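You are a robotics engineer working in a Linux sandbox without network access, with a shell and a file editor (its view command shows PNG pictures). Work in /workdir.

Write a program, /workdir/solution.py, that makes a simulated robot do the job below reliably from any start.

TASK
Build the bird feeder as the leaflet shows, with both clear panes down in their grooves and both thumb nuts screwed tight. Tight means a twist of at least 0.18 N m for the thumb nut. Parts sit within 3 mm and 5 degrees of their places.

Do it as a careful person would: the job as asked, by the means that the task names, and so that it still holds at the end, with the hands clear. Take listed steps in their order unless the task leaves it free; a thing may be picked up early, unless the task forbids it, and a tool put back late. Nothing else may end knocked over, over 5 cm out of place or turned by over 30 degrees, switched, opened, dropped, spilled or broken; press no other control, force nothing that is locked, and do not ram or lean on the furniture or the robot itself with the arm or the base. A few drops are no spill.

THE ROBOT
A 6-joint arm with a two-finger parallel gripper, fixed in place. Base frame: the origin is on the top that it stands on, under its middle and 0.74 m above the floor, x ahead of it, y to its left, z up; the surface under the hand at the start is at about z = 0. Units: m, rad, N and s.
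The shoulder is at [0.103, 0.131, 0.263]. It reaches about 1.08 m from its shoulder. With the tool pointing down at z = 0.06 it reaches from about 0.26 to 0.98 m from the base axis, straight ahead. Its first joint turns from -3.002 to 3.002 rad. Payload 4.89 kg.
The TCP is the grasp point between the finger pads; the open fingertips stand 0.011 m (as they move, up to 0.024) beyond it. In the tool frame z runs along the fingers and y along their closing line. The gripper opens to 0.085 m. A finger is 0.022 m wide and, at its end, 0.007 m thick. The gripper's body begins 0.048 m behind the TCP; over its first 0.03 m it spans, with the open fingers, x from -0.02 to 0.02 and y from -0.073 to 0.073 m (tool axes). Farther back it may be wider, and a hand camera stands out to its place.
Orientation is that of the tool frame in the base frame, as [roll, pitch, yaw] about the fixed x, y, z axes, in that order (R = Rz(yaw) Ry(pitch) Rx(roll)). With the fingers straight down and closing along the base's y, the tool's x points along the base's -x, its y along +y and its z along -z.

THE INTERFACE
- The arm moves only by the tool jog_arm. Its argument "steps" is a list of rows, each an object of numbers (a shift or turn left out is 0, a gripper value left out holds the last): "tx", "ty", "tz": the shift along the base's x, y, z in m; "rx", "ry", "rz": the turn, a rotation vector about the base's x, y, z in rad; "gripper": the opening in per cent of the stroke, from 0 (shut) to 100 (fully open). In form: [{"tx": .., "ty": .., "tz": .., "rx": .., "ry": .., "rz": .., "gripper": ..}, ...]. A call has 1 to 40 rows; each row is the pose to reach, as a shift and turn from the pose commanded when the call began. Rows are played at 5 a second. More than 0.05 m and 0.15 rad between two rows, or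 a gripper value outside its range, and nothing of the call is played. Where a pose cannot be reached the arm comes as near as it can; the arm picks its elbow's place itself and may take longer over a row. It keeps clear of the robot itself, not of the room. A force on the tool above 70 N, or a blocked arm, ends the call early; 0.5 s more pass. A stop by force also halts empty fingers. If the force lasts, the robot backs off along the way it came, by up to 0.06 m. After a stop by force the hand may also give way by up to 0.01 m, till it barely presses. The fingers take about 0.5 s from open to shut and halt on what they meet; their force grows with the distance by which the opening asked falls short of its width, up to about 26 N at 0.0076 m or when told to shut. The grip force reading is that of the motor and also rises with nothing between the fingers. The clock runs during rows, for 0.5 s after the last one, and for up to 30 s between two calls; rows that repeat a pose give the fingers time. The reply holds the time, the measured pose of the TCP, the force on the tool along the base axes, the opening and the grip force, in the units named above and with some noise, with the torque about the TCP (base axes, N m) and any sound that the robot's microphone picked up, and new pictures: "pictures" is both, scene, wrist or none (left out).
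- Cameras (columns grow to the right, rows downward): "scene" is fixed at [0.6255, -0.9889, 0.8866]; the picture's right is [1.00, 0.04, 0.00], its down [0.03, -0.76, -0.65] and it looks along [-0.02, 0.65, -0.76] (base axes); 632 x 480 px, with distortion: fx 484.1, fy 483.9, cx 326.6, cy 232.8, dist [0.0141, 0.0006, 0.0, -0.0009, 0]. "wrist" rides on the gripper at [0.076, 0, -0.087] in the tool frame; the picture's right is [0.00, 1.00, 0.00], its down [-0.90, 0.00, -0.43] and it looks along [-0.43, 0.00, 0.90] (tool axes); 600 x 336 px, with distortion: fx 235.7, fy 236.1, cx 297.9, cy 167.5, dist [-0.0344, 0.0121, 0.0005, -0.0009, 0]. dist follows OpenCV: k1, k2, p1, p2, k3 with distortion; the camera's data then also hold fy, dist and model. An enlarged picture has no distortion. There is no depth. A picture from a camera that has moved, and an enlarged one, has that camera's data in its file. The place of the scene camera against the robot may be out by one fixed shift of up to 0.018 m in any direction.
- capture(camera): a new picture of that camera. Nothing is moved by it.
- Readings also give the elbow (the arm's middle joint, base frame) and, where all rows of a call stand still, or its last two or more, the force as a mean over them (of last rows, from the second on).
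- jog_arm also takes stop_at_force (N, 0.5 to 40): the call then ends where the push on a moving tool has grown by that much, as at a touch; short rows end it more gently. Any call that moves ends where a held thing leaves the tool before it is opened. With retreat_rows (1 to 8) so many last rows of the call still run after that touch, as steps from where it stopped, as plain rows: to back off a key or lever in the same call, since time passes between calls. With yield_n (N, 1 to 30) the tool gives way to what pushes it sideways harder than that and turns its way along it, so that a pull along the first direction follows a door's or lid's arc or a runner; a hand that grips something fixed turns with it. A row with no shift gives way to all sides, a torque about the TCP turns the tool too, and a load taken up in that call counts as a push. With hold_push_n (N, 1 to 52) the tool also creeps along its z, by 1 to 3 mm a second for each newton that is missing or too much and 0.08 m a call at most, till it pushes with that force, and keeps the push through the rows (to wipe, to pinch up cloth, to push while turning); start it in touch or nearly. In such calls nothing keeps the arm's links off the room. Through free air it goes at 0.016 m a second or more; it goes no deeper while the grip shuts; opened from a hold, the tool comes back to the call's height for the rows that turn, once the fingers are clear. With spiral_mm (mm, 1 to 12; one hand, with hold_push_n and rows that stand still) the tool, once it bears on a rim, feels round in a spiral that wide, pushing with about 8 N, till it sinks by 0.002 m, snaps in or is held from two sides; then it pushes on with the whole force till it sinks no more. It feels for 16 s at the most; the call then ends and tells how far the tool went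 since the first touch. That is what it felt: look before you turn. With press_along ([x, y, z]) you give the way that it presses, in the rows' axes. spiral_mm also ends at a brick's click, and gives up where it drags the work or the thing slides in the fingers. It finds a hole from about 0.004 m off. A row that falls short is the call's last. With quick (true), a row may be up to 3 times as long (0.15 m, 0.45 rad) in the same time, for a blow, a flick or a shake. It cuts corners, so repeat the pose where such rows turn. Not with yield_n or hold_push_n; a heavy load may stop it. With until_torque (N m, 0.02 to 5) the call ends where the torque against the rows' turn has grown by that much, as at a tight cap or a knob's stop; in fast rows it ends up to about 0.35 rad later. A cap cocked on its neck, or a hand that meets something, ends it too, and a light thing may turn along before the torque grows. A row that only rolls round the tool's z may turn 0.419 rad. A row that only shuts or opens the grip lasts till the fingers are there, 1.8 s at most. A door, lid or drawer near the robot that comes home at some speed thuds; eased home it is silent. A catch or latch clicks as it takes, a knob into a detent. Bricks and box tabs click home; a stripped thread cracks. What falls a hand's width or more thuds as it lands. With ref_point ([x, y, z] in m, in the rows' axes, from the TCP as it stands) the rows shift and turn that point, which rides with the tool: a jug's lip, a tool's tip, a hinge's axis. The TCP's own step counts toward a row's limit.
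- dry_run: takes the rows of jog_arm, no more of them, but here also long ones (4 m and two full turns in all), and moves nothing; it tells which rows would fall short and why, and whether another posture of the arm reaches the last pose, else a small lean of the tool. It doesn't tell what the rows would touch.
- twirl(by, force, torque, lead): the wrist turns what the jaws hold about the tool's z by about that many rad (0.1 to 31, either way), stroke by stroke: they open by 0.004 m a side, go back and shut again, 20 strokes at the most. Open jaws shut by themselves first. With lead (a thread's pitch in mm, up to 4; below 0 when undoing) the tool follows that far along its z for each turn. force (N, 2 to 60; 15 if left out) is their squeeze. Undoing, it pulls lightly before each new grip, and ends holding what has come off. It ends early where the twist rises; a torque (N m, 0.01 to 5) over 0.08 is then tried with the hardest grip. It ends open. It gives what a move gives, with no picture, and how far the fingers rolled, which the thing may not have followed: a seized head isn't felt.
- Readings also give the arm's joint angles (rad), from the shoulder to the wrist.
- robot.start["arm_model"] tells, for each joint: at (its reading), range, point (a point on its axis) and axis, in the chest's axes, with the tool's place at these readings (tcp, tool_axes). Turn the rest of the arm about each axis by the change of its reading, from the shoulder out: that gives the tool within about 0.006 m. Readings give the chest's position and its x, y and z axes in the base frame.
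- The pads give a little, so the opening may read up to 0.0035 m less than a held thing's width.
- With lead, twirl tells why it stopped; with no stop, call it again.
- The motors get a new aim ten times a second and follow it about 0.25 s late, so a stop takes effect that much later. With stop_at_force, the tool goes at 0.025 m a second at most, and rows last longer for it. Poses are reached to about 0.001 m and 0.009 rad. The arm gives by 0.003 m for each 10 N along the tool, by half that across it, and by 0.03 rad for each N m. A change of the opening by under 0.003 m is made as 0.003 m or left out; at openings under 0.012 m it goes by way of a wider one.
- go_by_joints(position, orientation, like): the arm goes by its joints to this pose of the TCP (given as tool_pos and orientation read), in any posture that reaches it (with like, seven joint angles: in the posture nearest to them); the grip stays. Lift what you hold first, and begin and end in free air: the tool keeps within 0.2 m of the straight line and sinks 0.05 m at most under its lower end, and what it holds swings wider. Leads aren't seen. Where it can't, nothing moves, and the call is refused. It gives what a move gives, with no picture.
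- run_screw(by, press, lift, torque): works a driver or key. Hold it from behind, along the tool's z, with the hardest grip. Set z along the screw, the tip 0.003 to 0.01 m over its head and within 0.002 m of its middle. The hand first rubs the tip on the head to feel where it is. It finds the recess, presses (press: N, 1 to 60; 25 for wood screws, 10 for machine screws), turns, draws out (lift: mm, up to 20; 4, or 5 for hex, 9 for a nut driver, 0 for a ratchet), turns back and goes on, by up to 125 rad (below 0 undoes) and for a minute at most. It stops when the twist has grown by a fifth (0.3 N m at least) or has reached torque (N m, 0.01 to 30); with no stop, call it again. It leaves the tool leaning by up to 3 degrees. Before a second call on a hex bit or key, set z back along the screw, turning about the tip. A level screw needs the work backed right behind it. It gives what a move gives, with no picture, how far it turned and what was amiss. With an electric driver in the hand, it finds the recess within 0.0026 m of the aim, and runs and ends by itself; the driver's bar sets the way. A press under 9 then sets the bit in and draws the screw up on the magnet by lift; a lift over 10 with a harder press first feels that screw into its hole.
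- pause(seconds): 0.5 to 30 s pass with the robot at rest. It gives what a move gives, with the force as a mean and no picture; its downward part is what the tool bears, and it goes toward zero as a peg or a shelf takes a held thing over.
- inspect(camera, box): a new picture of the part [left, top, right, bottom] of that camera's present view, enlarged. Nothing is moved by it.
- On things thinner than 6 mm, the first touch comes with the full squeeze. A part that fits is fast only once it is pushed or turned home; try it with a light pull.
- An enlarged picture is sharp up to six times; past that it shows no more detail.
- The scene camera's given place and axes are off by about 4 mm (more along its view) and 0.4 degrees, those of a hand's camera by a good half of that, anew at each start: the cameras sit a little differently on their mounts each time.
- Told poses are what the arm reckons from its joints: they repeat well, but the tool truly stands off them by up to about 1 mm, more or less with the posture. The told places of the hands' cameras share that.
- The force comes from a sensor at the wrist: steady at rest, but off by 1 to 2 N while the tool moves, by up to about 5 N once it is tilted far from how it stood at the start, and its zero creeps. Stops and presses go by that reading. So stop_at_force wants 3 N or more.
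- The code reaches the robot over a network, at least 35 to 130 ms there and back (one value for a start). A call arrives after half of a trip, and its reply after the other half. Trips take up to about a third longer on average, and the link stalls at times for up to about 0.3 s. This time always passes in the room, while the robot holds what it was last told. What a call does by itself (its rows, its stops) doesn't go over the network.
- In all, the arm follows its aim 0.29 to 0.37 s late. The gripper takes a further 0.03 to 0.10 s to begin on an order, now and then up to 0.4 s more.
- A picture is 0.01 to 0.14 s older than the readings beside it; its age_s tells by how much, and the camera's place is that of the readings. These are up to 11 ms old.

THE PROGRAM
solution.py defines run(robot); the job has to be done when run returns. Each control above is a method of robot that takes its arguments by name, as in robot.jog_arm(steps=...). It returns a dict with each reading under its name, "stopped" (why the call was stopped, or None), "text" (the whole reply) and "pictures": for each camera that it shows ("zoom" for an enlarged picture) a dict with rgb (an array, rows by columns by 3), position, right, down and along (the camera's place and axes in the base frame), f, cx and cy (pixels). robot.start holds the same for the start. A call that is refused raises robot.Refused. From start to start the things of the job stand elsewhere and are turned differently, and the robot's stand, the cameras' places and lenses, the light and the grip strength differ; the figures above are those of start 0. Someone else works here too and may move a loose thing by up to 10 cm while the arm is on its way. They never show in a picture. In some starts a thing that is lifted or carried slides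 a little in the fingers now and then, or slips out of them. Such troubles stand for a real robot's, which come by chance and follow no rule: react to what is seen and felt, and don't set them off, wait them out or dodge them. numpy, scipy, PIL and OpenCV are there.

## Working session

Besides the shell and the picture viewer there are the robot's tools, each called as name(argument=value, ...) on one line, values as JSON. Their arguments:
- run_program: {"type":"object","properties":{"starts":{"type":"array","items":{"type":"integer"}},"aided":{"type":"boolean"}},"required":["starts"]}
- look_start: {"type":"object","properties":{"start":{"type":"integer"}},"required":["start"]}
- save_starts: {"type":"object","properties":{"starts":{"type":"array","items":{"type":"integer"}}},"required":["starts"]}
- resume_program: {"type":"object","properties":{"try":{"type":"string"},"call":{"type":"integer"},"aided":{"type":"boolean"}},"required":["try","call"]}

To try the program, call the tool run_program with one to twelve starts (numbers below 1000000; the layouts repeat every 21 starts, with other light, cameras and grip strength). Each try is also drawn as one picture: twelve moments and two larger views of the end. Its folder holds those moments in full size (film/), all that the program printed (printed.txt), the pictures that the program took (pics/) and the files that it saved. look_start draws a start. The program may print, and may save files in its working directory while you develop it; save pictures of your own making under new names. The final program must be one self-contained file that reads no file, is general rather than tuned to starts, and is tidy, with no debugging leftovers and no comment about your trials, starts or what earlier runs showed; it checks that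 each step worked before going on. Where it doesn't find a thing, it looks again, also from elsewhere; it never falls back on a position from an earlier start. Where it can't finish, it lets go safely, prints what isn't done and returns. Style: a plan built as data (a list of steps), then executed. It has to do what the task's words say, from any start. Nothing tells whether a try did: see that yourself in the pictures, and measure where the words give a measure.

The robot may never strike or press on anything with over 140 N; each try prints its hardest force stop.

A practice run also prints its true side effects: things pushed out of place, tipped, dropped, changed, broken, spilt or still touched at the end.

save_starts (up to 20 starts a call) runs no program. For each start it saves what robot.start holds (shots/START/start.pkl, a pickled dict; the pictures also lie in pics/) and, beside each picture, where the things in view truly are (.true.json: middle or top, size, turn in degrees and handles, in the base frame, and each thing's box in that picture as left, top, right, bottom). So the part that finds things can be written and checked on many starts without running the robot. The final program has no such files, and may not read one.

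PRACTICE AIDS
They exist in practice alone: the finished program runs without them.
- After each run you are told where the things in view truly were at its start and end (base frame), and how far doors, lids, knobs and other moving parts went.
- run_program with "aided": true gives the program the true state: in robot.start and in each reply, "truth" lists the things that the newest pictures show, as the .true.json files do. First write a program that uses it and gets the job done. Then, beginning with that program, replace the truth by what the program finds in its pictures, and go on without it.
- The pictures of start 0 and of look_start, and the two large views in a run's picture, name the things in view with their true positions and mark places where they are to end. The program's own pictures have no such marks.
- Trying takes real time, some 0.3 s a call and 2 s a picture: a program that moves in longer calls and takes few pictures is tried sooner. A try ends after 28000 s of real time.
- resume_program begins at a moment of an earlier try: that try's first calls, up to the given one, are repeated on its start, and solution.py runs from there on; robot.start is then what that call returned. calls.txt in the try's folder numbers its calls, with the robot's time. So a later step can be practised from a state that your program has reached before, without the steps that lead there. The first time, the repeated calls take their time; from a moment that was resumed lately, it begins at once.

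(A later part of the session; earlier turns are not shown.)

```bash
cd /workdir; ls; wc -l src/*
```

```text
dev
exp
pics
runs
shots
solution.py
src
src_019
src_v1
start0
   127 src/00_head.py
   185 src/10_shapes.py
   158 src/20_kit.py
   235 src/30_views.py
   165 src/35_search.py
    93 src/40_body.py
    93 src/45_arm.py
   148 src/50_bench.py
    51 src/55_plan.py
    67 src/60_routes.py
   170 src/65_grips.py
    57 src/67_shifts.py
   301 src/70_survey.py
   370 src/80_build.py
  2220 total
```

```bash
cd /workdir; cat src/00_head.py src/10_shapes.py src/20_kit.py
```

```text
"""Builds the bird feeder of the leaflet with a six-joint arm, a parallel gripper and two cameras."""
import copy
import math
from dataclasses import dataclass
from functools import cache, cached_property
from itertools import chain, islice, product

import cv2
import numpy as np
from scipy import ndimage
from scipy.spatial.transform import Rotation

MM = 0.001
DEG = math.pi / 180
UP = np.array([0.0, 0.0, 1.0])


class Trouble(Exception):
    """A step did not work out; the message says what was seen or felt."""


# ---------------------------------------------------------------- geometry

def unit(v):
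    v = np.asarray(v, float)
    return v / np.maximum(np.linalg.norm(v, axis=-1, keepdims=True), 1e-12)


def rot(vector):
    return cv2.Rodrigues(np.asarray(vector, float))[0]


def rotvec(matrix):
    return Rotation.from_matrix(matrix).as_rotvec()


def pose(position=(0, 0, 0), turn=None):
    T = np.eye(4)
    T[:3, 3] = position
    if turn is not None:
        T[:3, :3] = turn
    return T


def flat(x=0.0, y=0.0, z=0.0, yaw=0.0):
    return pose((x, y, z), rot(UP * yaw))


def inverse(T):
    return pose(-T[:3, :3].T @ T[:3, 3], T[:3, :3].T)


def apply(T, points):
    return np.asarray(points, float) @ T[:3, :3].T + T[:3, 3]


def shifted(T, by):
    return pose(T[:3, 3] + by, T[:3, :3])


def at_height(T, height):
    return shifted(T, UP * (height - T[2, 3]))


def twisted(T, twist):
    """T after a shift and a turn in its own axes."""
    return T @ pose(twist[:3], rot(twist[3:]))


def yaw_of(T):
    return math.atan2(T[1, 0], T[0, 0])


def tilt_of(T):
    return math.acos(np.clip(T[2, 2], -1, 1))


def levelled(T):
    return flat(T[0, 3], T[1, 3], 0, yaw_of(T))


def wrap(angle, period=2 * math.pi):
    return (angle + period / 2) % period - period / 2


def heading(angle):
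    return np.array([math.cos(angle), math.sin(angle), 0.0])


def apart(A, B):
    """Distance and angle between two poses."""
    cosine = (np.sum(A[:3, :3] * B[:3, :3]) - 1) / 2
    return math.dist(A[:3, 3], B[:3, 3]), math.acos(min(max(cosine, -1), 1))


def between(A, B, share):
    turn = rot(rotvec(B[:3, :3] @ A[:3, :3].T) * share)
    return pose(A[:3, 3] + (B[:3, 3] - A[:3, 3]) * share, turn @ A[:3, :3])


def straight(A, B, step=0.045, turn=0.135):
    """Poses from A (left out) to B, at most so far apart."""
    distance, angle = apart(A, B)
    count = max(1, math.ceil(max(distance / step, angle / turn)))
    return [between(A, B, (i + 1) / count) for i in range(count)]


def hand(position, facing, lean=0.0):
    """Tool pose with the fingers down, the camera looking toward `facing`, the fingertips leaning that way."""
    ahead = heading(facing)
    side = np.cross(UP, ahead)
    return pose(position, rot(-side * lean) @ np.column_stack([-ahead, side, -UP]))


def thinned(rows, most):
    return np.asarray(rows)[np.linspace(0, len(rows) - 1, min(most, len(rows))).astype(int)]


def square(radius, step):
    """Level offsets on a grid."""
    ticks = np.arange(-math.ceil(radius / step), math.ceil(radius / step) + 1) * step
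    return np.stack([*np.meshgrid(ticks, ticks, indexing="ij"), np.zeros((len(ticks),) * 2)], -1)


def leeway(x, y, z, roll, pitch, yaw):
    """How far a pose may plausibly be off, given in mm and degrees."""
    return np.array([x * MM, y * MM, z * MM, roll * DEG, pitch * DEG, yaw * DEG])


# ---------------------------------------------------------------- shapes

ALONG_X = np.array([[0.0, 0, 1], [1, 0, 0], [0, 1, 0]])
ALONG_Y = np.array([[1.0, 0, 0], [0, 0, -1], [0, 1, 0]])
FACES = 18
NO_SOLIDS = np.zeros((0, FACES, 4))


class Shape:
    """Convex solids and the edges that show on them. Sizes are given in mm and kept in m."""

    def __init__(self, colour=None, spacing=3.0):
        self.colour, self.spacing = colour, spacing
        self.solids = NO_SOLIDS                     # outward normal and offset of each face
        self.edges = np.zeros((0, 7))               # point, direction, signed radius of a round flank
        self.skin = np.zeros((0, 3))                # points all over the surface
        self.paint = {}                             # colour: points that show it

    def line(self, a, b, radius=0.0):
        a, b = np.array(a, float), np.array(b, float)
        count = max(1, int(np.linalg.norm(b - a) / self.spacing + 0.37))
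        points = a + (b - a) * ((np.arange(count) + 0.5) / count)[:, None]
        rest = np.tile([*unit(b - a), radius * MM], (count, 1))
        self.edges = np.vstack([self.edges, np.hstack([points * MM, rest])])
        return self

    def path(self, *points):
            self.line(a, b)
        return self

    def ring(self, centre, radius, axes=np.eye(3), count=None):
        count = count or max(16, int(2 * math.pi * radius / self.spacing))
        angles = (np.arange(count) + 0.5) * 2 * math.pi / count
        out = np.column_stack([np.cos(angles), np.sin(angles), np.zeros(count)])
        rows = [(out @ axes.T * radius + centre) * MM, np.cross(UP, out) @ axes.T, np.zeros((count, 1))]
        self.edges = np.vstack([self.edges, np.hstack(rows)])
        return self

    def prism(self, outline, low, high, axes=np.eye(3), edges=True, painted=True):
        """A convex, anticlockwise outline drawn out along the third of the axes."""
        outline = np.array(outline, float)
        foot, top = (np.column_stack([outline, np.full(len(outline), h)]) @ axes.T for h in (low, high))
        normals = unit(np.cross(np.roll(foot, -1, 0) - foot, axes[:, 2]))
        faces = [[*n, n @ p * MM] for n, p in zip(normals, foot)]
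        faces += [[*-axes[:, 2], -low * MM]] + [[*axes[:, 2], high * MM]] * (FACES - 1 - len(outline))
        self.solids = np.concatenate([self.solids, [faces]])
        middle = (foot.mean(0) + top.mean(0)) / 2
        skin = []
        for i in range(len(outline)):
            if edges:
                self.line(foot[i - 1], foot[i]).line(top[i - 1], top[i]).line(foot[i], top[i])
            across = np.linspace(foot[i - 1], foot[i], int(np.linalg.norm(foot[i] - foot[i - 1]) / 9) + 1, False)
            for rise in np.linspace(0, high - low, int((high - low) / 9) + 2):
                skin.append(across + rise * axes[:, 2])
            skin += [(across + foot.mean(0)) / 2 + rise * axes[:, 2] for rise in (0, high - low)]
        skin = np.vstack(skin)
        self.skin = np.vstack([self.skin, skin * MM])
        if painted:
            some = skin[np.random.default_rng(0).permutation(len(skin))[:40]]
            self.painted(self.colour, (middle + 0.75 * (some - middle)) * MM)
        return self

    def box(self, x, y, z, **how):
        (x0, x1), (y0, y1) = sorted(x), sorted(y)
        return self.prism([(x0, y0), (x1, y0), (x1, y1), (x0, y1)], *z, **how)

    def cylinder(self, centre, radius, low, high, axes=np.eye(3), rims=(0, 1), flanks=True, painted=True):
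        angles = np.arange(FACES - 2) * 2 * math.pi / (FACES - 2)
        outline = np.column_stack([np.cos(angles), np.sin(angles)]) * radius + centre
        self.prism(outline, low, high, axes, edges=False, painted=painted)
        ends = [axes @ (*centre, h) for h in (low, high)]
        for rim in rims:
            self.ring(ends[rim], radius, axes)
        return self.line(*ends, radius).line(*ends, -radius) if flanks else self

    def turned(self, radius, height, chamfer, **how):
        """An upright cylinder with both rims chamfered."""
        self.cylinder((0, 0), radius, chamfer, height - chamfer, **how)
        self.skin = np.vstack([self.skin, [(0, 0, 0), (0, 0, height * MM)]])
        return self

    def add(self, other, T):
        edges = np.hstack([apply(T, other.edges[:, :3]), other.edges[:, 3:6] @ T[:3, :3].T, other.edges[:, 6:]])
        self.edges = np.vstack([self.edges, edges])
        self.solids = np.concatenate([self.solids, other.solids_at(T)])
        self.skin = np.vstack([self.skin, apply(T, other.skin)])
        for colour, points in other.paint.items():
            self.painted(colour, apply(T, points))
        return self

    def painted(self, colour, points):
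        self.paint[colour] = np.vstack([self.paint.get(colour, points[:0]), points])

    @cached_property
    def bounds(self):
        return self.skin.min(0), self.skin.max(0)

    @cached_property
    def middle(self):
        return sum(self.bounds) / 2

    @cached_property
    def radius(self):
        return np.linalg.norm(self.skin - self.middle, axis=1).max()

    def footprint(self, T):
        return cv2.convexHull(apply(T, self.skin)[:, :2].astype(np.float32) * 1000)

    def solids_at(self, T):
        normals = self.solids[..., :3] @ T[:3, :3].T
        return np.concatenate([normals, (self.solids[..., 3] + normals @ T[:3, 3])[..., None]], -1)


def outline(edges, T, eye):
    """Edge points and their directions at one pose or at many, with round flanks as seen from the eye."""
    turn, radius = np.swapaxes(T[..., :3, :3], -1, -2), edges[:, 6:]
    points, along = edges[:, :3] @ turn + T[..., None, :3, 3], edges[:, 3:6] @ turn
    if not radius.any():
        return points, along
    toward = eye - points
    toward -= along * np.sum(toward * along, -1, keepdims=True)
    near = np.minimum(abs(radius) / np.maximum(np.linalg.norm(toward, axis=-1, keepdims=True), 1e-9), 1)
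    toward = unit(toward)
    return points + abs(radius) * near * toward + radius * np.sqrt(1 - near ** 2) * np.cross(along, toward), along


def crossed(eye, points, solids, grow):
    """For each solid and point, whether the way from the eye to the point runs through the grown solid."""
    room = (solids[..., 3] + grow - solids[..., :3] @ eye).astype(np.float32)[..., None]
    speed = (solids[..., :3] @ (points - eye).T).astype(np.float32)
    when = room / np.where(abs(speed) < 1e-9, np.float32(1e-9), speed)
    enter = np.where(speed <= -1e-9, when, 0).max(1)
    leave = np.where(speed > -1e-9, when, 1).min(1)
    return np.maximum(enter, 0) < np.minimum(leave, 1)


def hidden(eye, points, solids, grow=-0.3 * MM):
    """Which of the points the solids hide from the eye."""
    if not len(solids) or not len(points):
        return np.zeros(len(points), bool)
    if len(points) > 1500:
        return np.concatenate([hidden(eye, some, solids, grow) for some in np.array_split(points, 2)])
    middle = points.mean(0, keepdims=True)
    near = crossed(eye, middle, solids, np.linalg.norm(points - middle, axis=1).max() + max(grow, 0))[:, 0]
    return crossed(eye, points, solids[near], grow).any(0)


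def distances(points, solids):
    """How far each point is outside the nearest solid (never more than the true distance)."""
    if not len(solids) or not len(points):
        return np.ones(len(points))
    return (solids[..., :3] @ points.T - solids[..., 3:]).max(1).min(0)


class Relief:
    """The height of what stands on the table, on a grid, with everything made `margin` wider."""
    CELL, HALF = 4 * MM, 330

    def __init__(self, things, margin=0.0):
        self.heights = np.zeros((2 * self.HALF + 1,) * 2, np.float32)
        for thing in things:
            cells = self.cells(thing.skin)
            window = tuple(slice(max(k.min() - 1, 0), min(k.max() + 2, len(self.heights))) for k in cells)
            places = (np.moveaxis(np.mgrid[window], 0, -1) - self.HALF) * self.CELL
            for faces in thing.kind.shape.solids_at(thing.T):
                slope, rise = faces[:, :2], np.where(abs(faces[:, 2]) < 1e-6, 1e-6, faces[:, 2])
                levels = (faces[:, 3] + np.linalg.norm(slope, axis=1) * self.CELL / 2 - places @ slope.T) / rise
                top, bottom = levels[..., rise > 0].min(-1), levels[..., rise < 0].max(-1)
                self.heights[window] = np.maximum(self.heights[window], np.where(top > bottom, top, 0))
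        disc = cv2.getStructuringElement(cv2.MORPH_ELLIPSE, (2 * round(margin / self.CELL) + 1,) * 2)
        self.heights = cv2.dilate(self.heights, disc)

    def cells(self, points):
        cells = np.clip(np.rint(points[..., :2] / self.CELL).astype(int) + self.HALF, 0, 2 * self.HALF)
        return cells[..., 0], cells[..., 1]

    def under(self, points):
        return self.heights[self.cells(points)]

    def sunk(self, points):
        """How far a set of points has to rise to be above everything."""
        return np.max(self.under(points) - points[..., 2], -1)


# ---------------------------------------------------------------- the kit

def floor_shape():
    s = Shape("brown", 4).box((-160, 160), (-100, 100), (0, 18), edges=False)
    for k in (1, -1):
        s.line((-148, 100 * k, 18), (148, 100 * k, 18)).line((160 * k, -88, 18), (160 * k, 88, 18))
        s.cylinder((70 * k, 0), 3.9, 18, 168, rims=(1,), painted=False)
        s.cylinder((25 * k, 0), 3, 18, 24, rims=(1,), flanks=False, painted=False)
        s.box((54.7 * k, 60.5 * k), (-45, 45), (18, 24), painted=False)
        s.box((79.5 * k, 85.4 * k), (-45, 45), (18, 24), painted=False)
        s.ring((128 * k, 45 * k, 18), 6.1).ring((128 * k, -45 * k, 18), 21.1)
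        for j in (1, -1):
            for x, y, top in (((60.3, 82), (72.8, 78.3), 41.7), ((60.3, 82), (91.5, 97.6), 41.7),
                              ((76, 82), (78.3, 91.5), 41.7), ((60.3, 76), (78.3, 91.5), 30)):
                s.box(np.multiply(x, k), np.multiply(y, j), (18, top), painted=False)
    return s


def leaflet_shape():
    """The leaning sheet with its printed grid, and the room behind it."""
    s = Shape(spacing=10)
    rise = np.array([0, math.sin(30 * DEG), math.cos(30 * DEG)])
    s.prism([(0.5, 0), (190, 0), (154, 266)], -213, 213, ALONG_X, edges=False, painted=False)
    lines = [((-213, v), (213, v)) for v in (0, 7, 96, 186, 274, 307)]
    lines += [((u, 0), (u, 307)) for u in (-213, 213)] + [((u, 7), (u, 274)) for u in (-205, -123, 41, 205)]
    lines += [((u, 96), (u, 274)) for u in (-41, 123)]
    for ends in lines:
        s.line(*[(u, 0, 0) + rise * v for u, v in ends])
    return s


def gable_shape():
    """The grooves are in the face toward +y."""
    s = Shape("wood").prism([(-50, 0), (50, 0), (50, 85), (14, 110), (-14, 110), (-50, 85)], -9, 9, ALONG_Y)
    for k in (1, -1):
        near, far = (33.8 * k, 96.3), (38.2 * k, 93.2)
        s.path((near[0], 9, 20), *[(x, y, z) for (x, z), y in ((near, 9), (near, 4), (far, 4), (far, 9))],
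               (far[0], 9, 20))
    return s.ring((0, 0, 110), 4.4)


def roof_shape():
    s = Shape("green").box((-95, 95), (-14, 14), (38.3, 58))
    s.prism([(14, 38.3), (68, 0), (70.2, 7.2), (14, 45.5)], -95, 95, ALONG_X, edges=False)
    s.prism([(-68, 0), (-14, 38.3), (-14, 45.5), (-70.2, 7.2)], -95, 95, ALONG_X, edges=False)
    for k in (1, -1):
        s.path((95, 14 * k, 45.5), (95, 70.2 * k, 7.2), (-95, 70.2 * k, 7.2), (-95, 14 * k, 45.5), (95, 14 * k, 45.5))
        s.ring((70 * k, 0, 58), 4.4)
    return s


def perch_rack_shape():
    s = Shape("wood").box((-55, 55), (-40, 40), (0, 4))
    for x in ((-55, -45), (45, 55)):
        for y in ((-40, -28.3), (-15.7, 15.7), (28.3, 40)):
            s.box(x, y, (4, 21.3))
    return s


def peg_block_shape():
    return Shape("wood").box((-45, 45), (-20, 20), (0, 25)).ring((24, 0, 25), 7.3).ring((-24, 0, 25), 7.3)


def stand_shape():
    s = Shape("wood").box((-45, 45), (-95, 95), (0, 6))
    for slot, half in ((-72, 9.8), (-15, 9.8), (35, 2.3), (75, 2.3)):
        for k in (1, -1):
            s.box((-45, 45), (slot + k * half, slot + k * (half + 6.8)), (6, 26), painted=False)
    return s


def round_shapes():
    perch, peg = Shape("wood").turned(6, 150, 1.2, rims=()), Shape("red", 2).turned(6, 80, 1.2)
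    dish = Shape("blue").cylinder((0, 0), 24.8, 17, 33.7).cylinder((0, 0), 20.6, 0, 17, rims=(0,))
    roll, washer = Shape("wood", 1.5).turned(23.1, 45, 2), Shape("black", 1.5).turned(11, 9, 0.15)
    nut = Shape("brass", 1.5).cylinder((0, 0), 13.5, 5.8, 15.2, rims=(0,)).cylinder((0, 0), 8, 0, 6, painted=False)
    rings = ((perch, 4.8, (0, 150)), (peg, 4.9, (0, 80)), (dish, 21.6, (33.7,)), (roll, 7.6, (1.9, 43.1)),
             (washer, 4.45, (0.6, 8.4)), (nut, 12.65, (16,)), (nut, 4.8, (0, 16)))
    for shape, radius, heights in rings:
        for height in heights:
            shape.ring((0, 0, height), radius)
    return perch, dish, peg, roll, washer, nut


@dataclass
class Pinch:
    """Where the fingers may close on a part, in mm."""
    point: tuple
    width: float
    depth: float                # how far the fingertips may go beyond the point
    axis: tuple = (0, 1, 0)


@dataclass(eq=False)
class Kind:
    """A sort of thing. Its origin is under its middle when its z is up."""
    name: str
    shape: Shape
    turns: int = 2              # it looks the same at this many turns about z; 0 if it is round
    pinches: tuple = ()         # the best first
    lies: tuple = ((0, 0),)     # roll and pitch at which it can rest, the usual one first
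    flips: bool = False         # it looks the same upside down
    propped: int = 0            # so many of its lies need its holder
    holds: tuple = ()           # (kind, pose) of what a holder comes with

    @cached_property
    def rests(self):
        """For each of its lies, its pose on the table with its middle over the origin."""
        turns = Rotation.from_euler("xy", self.lies, degrees=True).as_matrix()
        return [pose([*-(R @ self.shape.middle)[:2], -np.min(self.shape.skin @ R[2])], R) for R in turns]

    @cached_property
    def likes(self):
        """The turns after which it looks the same."""
        turns = [flat(yaw=yaw) for yaw in np.linspace(0, 2 * math.pi, self.turns or 24, endpoint=False)]
        over = pose(2 * self.shape.middle, rot((math.pi, 0, 0)))
        return np.array(turns + [T @ over for T in turns] * self.flips)

    def nearest(self, T, like):
        """Of the poses in which it looks as at T, the one turned nearest to `like`."""
        T = min(T @ self.likes, key=lambda U: apart(U, like)[1])
        return T if self.turns else T @ flat(yaw=yaw_of(inverse(T) @ like))


def along_z(width, depth, *heights):
    return tuple(Pinch((0, 0, height), width, depth) for height in heights)


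UPRIGHT, LYING, ON_ITS_SIDE, UPSIDE_DOWN = (0, 0), (0, 90), (90, 0), (180, 0)
ROUND = dict(zip(("perch", "dish", "peg", "roll", "washer", "nut"), round_shapes()))

WEDGE = Kind("seed wedge", Shape("wood").prism([(-20, 0), (20, 0), (20, 12), (0, 26), (-20, 12)], -45, 45, ALONG_X), 2,
             (Pinch((22, 0, 7.5), 40, 4), Pinch((0, 0, 7.5), 40, 4), Pinch((20, 0, 13), 26, 6, UP)),
             (UPRIGHT, LYING, ON_ITS_SIDE, (145, 0)))
PERCH = Kind("perch", ROUND["perch"], 0, along_z(12, 8, 75, 45, 20), (LYING,), True)
DISH = Kind("water dish", ROUND["dish"], 0, along_z(50, 8, 26, 21) + along_z(41, 4, 7), (UPRIGHT, LYING, UPSIDE_DOWN))
PEG = Kind("suet peg", ROUND["peg"], 0, along_z(12, 10, 68, 45), (UPRIGHT, LYING), True, 1)
ROLL = Kind("suet roll", ROUND["roll"], 0, along_z(46, 11, 30), (UPRIGHT, LYING), True)
GABLE = Kind("gable", gable_shape(), 1,
             (Pinch((0, 0, 98), 18, 10), *(Pinch((k * x, 0, z), 18, 10) for x, z in ((38, 76), (38, 40), (38, 14))
                                           for k in (1, -1)), Pinch((0, 0, 12), 18, 10)),
             (UPRIGHT, LYING, (0, -90), ON_ITS_SIDE, (-90, 0)))
PANE = Kind("pane", Shape("glass").box((-65, 65), (-1.5, 1.5), (0, 76)), 2,
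            (Pinch((0, 0, 66), 3, 10), Pinch((45, 0, 62), 3, 10), Pinch((53, 0, 38), 3, 10),
             Pinch((0, 0, 38), 76, 1.2, UP), Pinch((30, 0, 38), 76, 1.2, UP)), (UPRIGHT, LYING, ON_ITS_SIDE), True, 2)
ROOF = Kind("roof", roof_shape(), 2, (Pinch((0, 0, 52), 28, 5), Pinch((35, 0, 52), 28, 5)))
WASHER = Kind("washer", ROUND["washer"], 0, along_z(22, 5, 6.5), (UPRIGHT, LYING), True)
NUT = Kind("thumb nut", ROUND["nut"], 0, along_z(27, 5, 11, 8), (UPRIGHT, LYING, UPSIDE_DOWN))

FLOOR = Kind("feeder floor", floor_shape())
LEAFLET = Kind("leaflet", leaflet_shape(), 1)
PEG_BLOCK = Kind("peg block", peg_block_shape(), holds=tuple((PEG, flat(x * MM, 0, 5 * MM)) for x in (24, -24)))
PERCH_RACK = Kind("perch rack", perch_rack_shape(),
                  holds=tuple((PERCH, flat(0, y * MM, 14 * MM) @ PERCH.rests[0]) for y in (22, -22)))
STAND = Kind("gable stand", stand_shape(), 1, holds=tuple(
    (kind, flat(0, y * MM, 6 * MM)) for kind, y in ((GABLE, -72), (GABLE, -15), (PANE, 35), (PANE, 75))))
```

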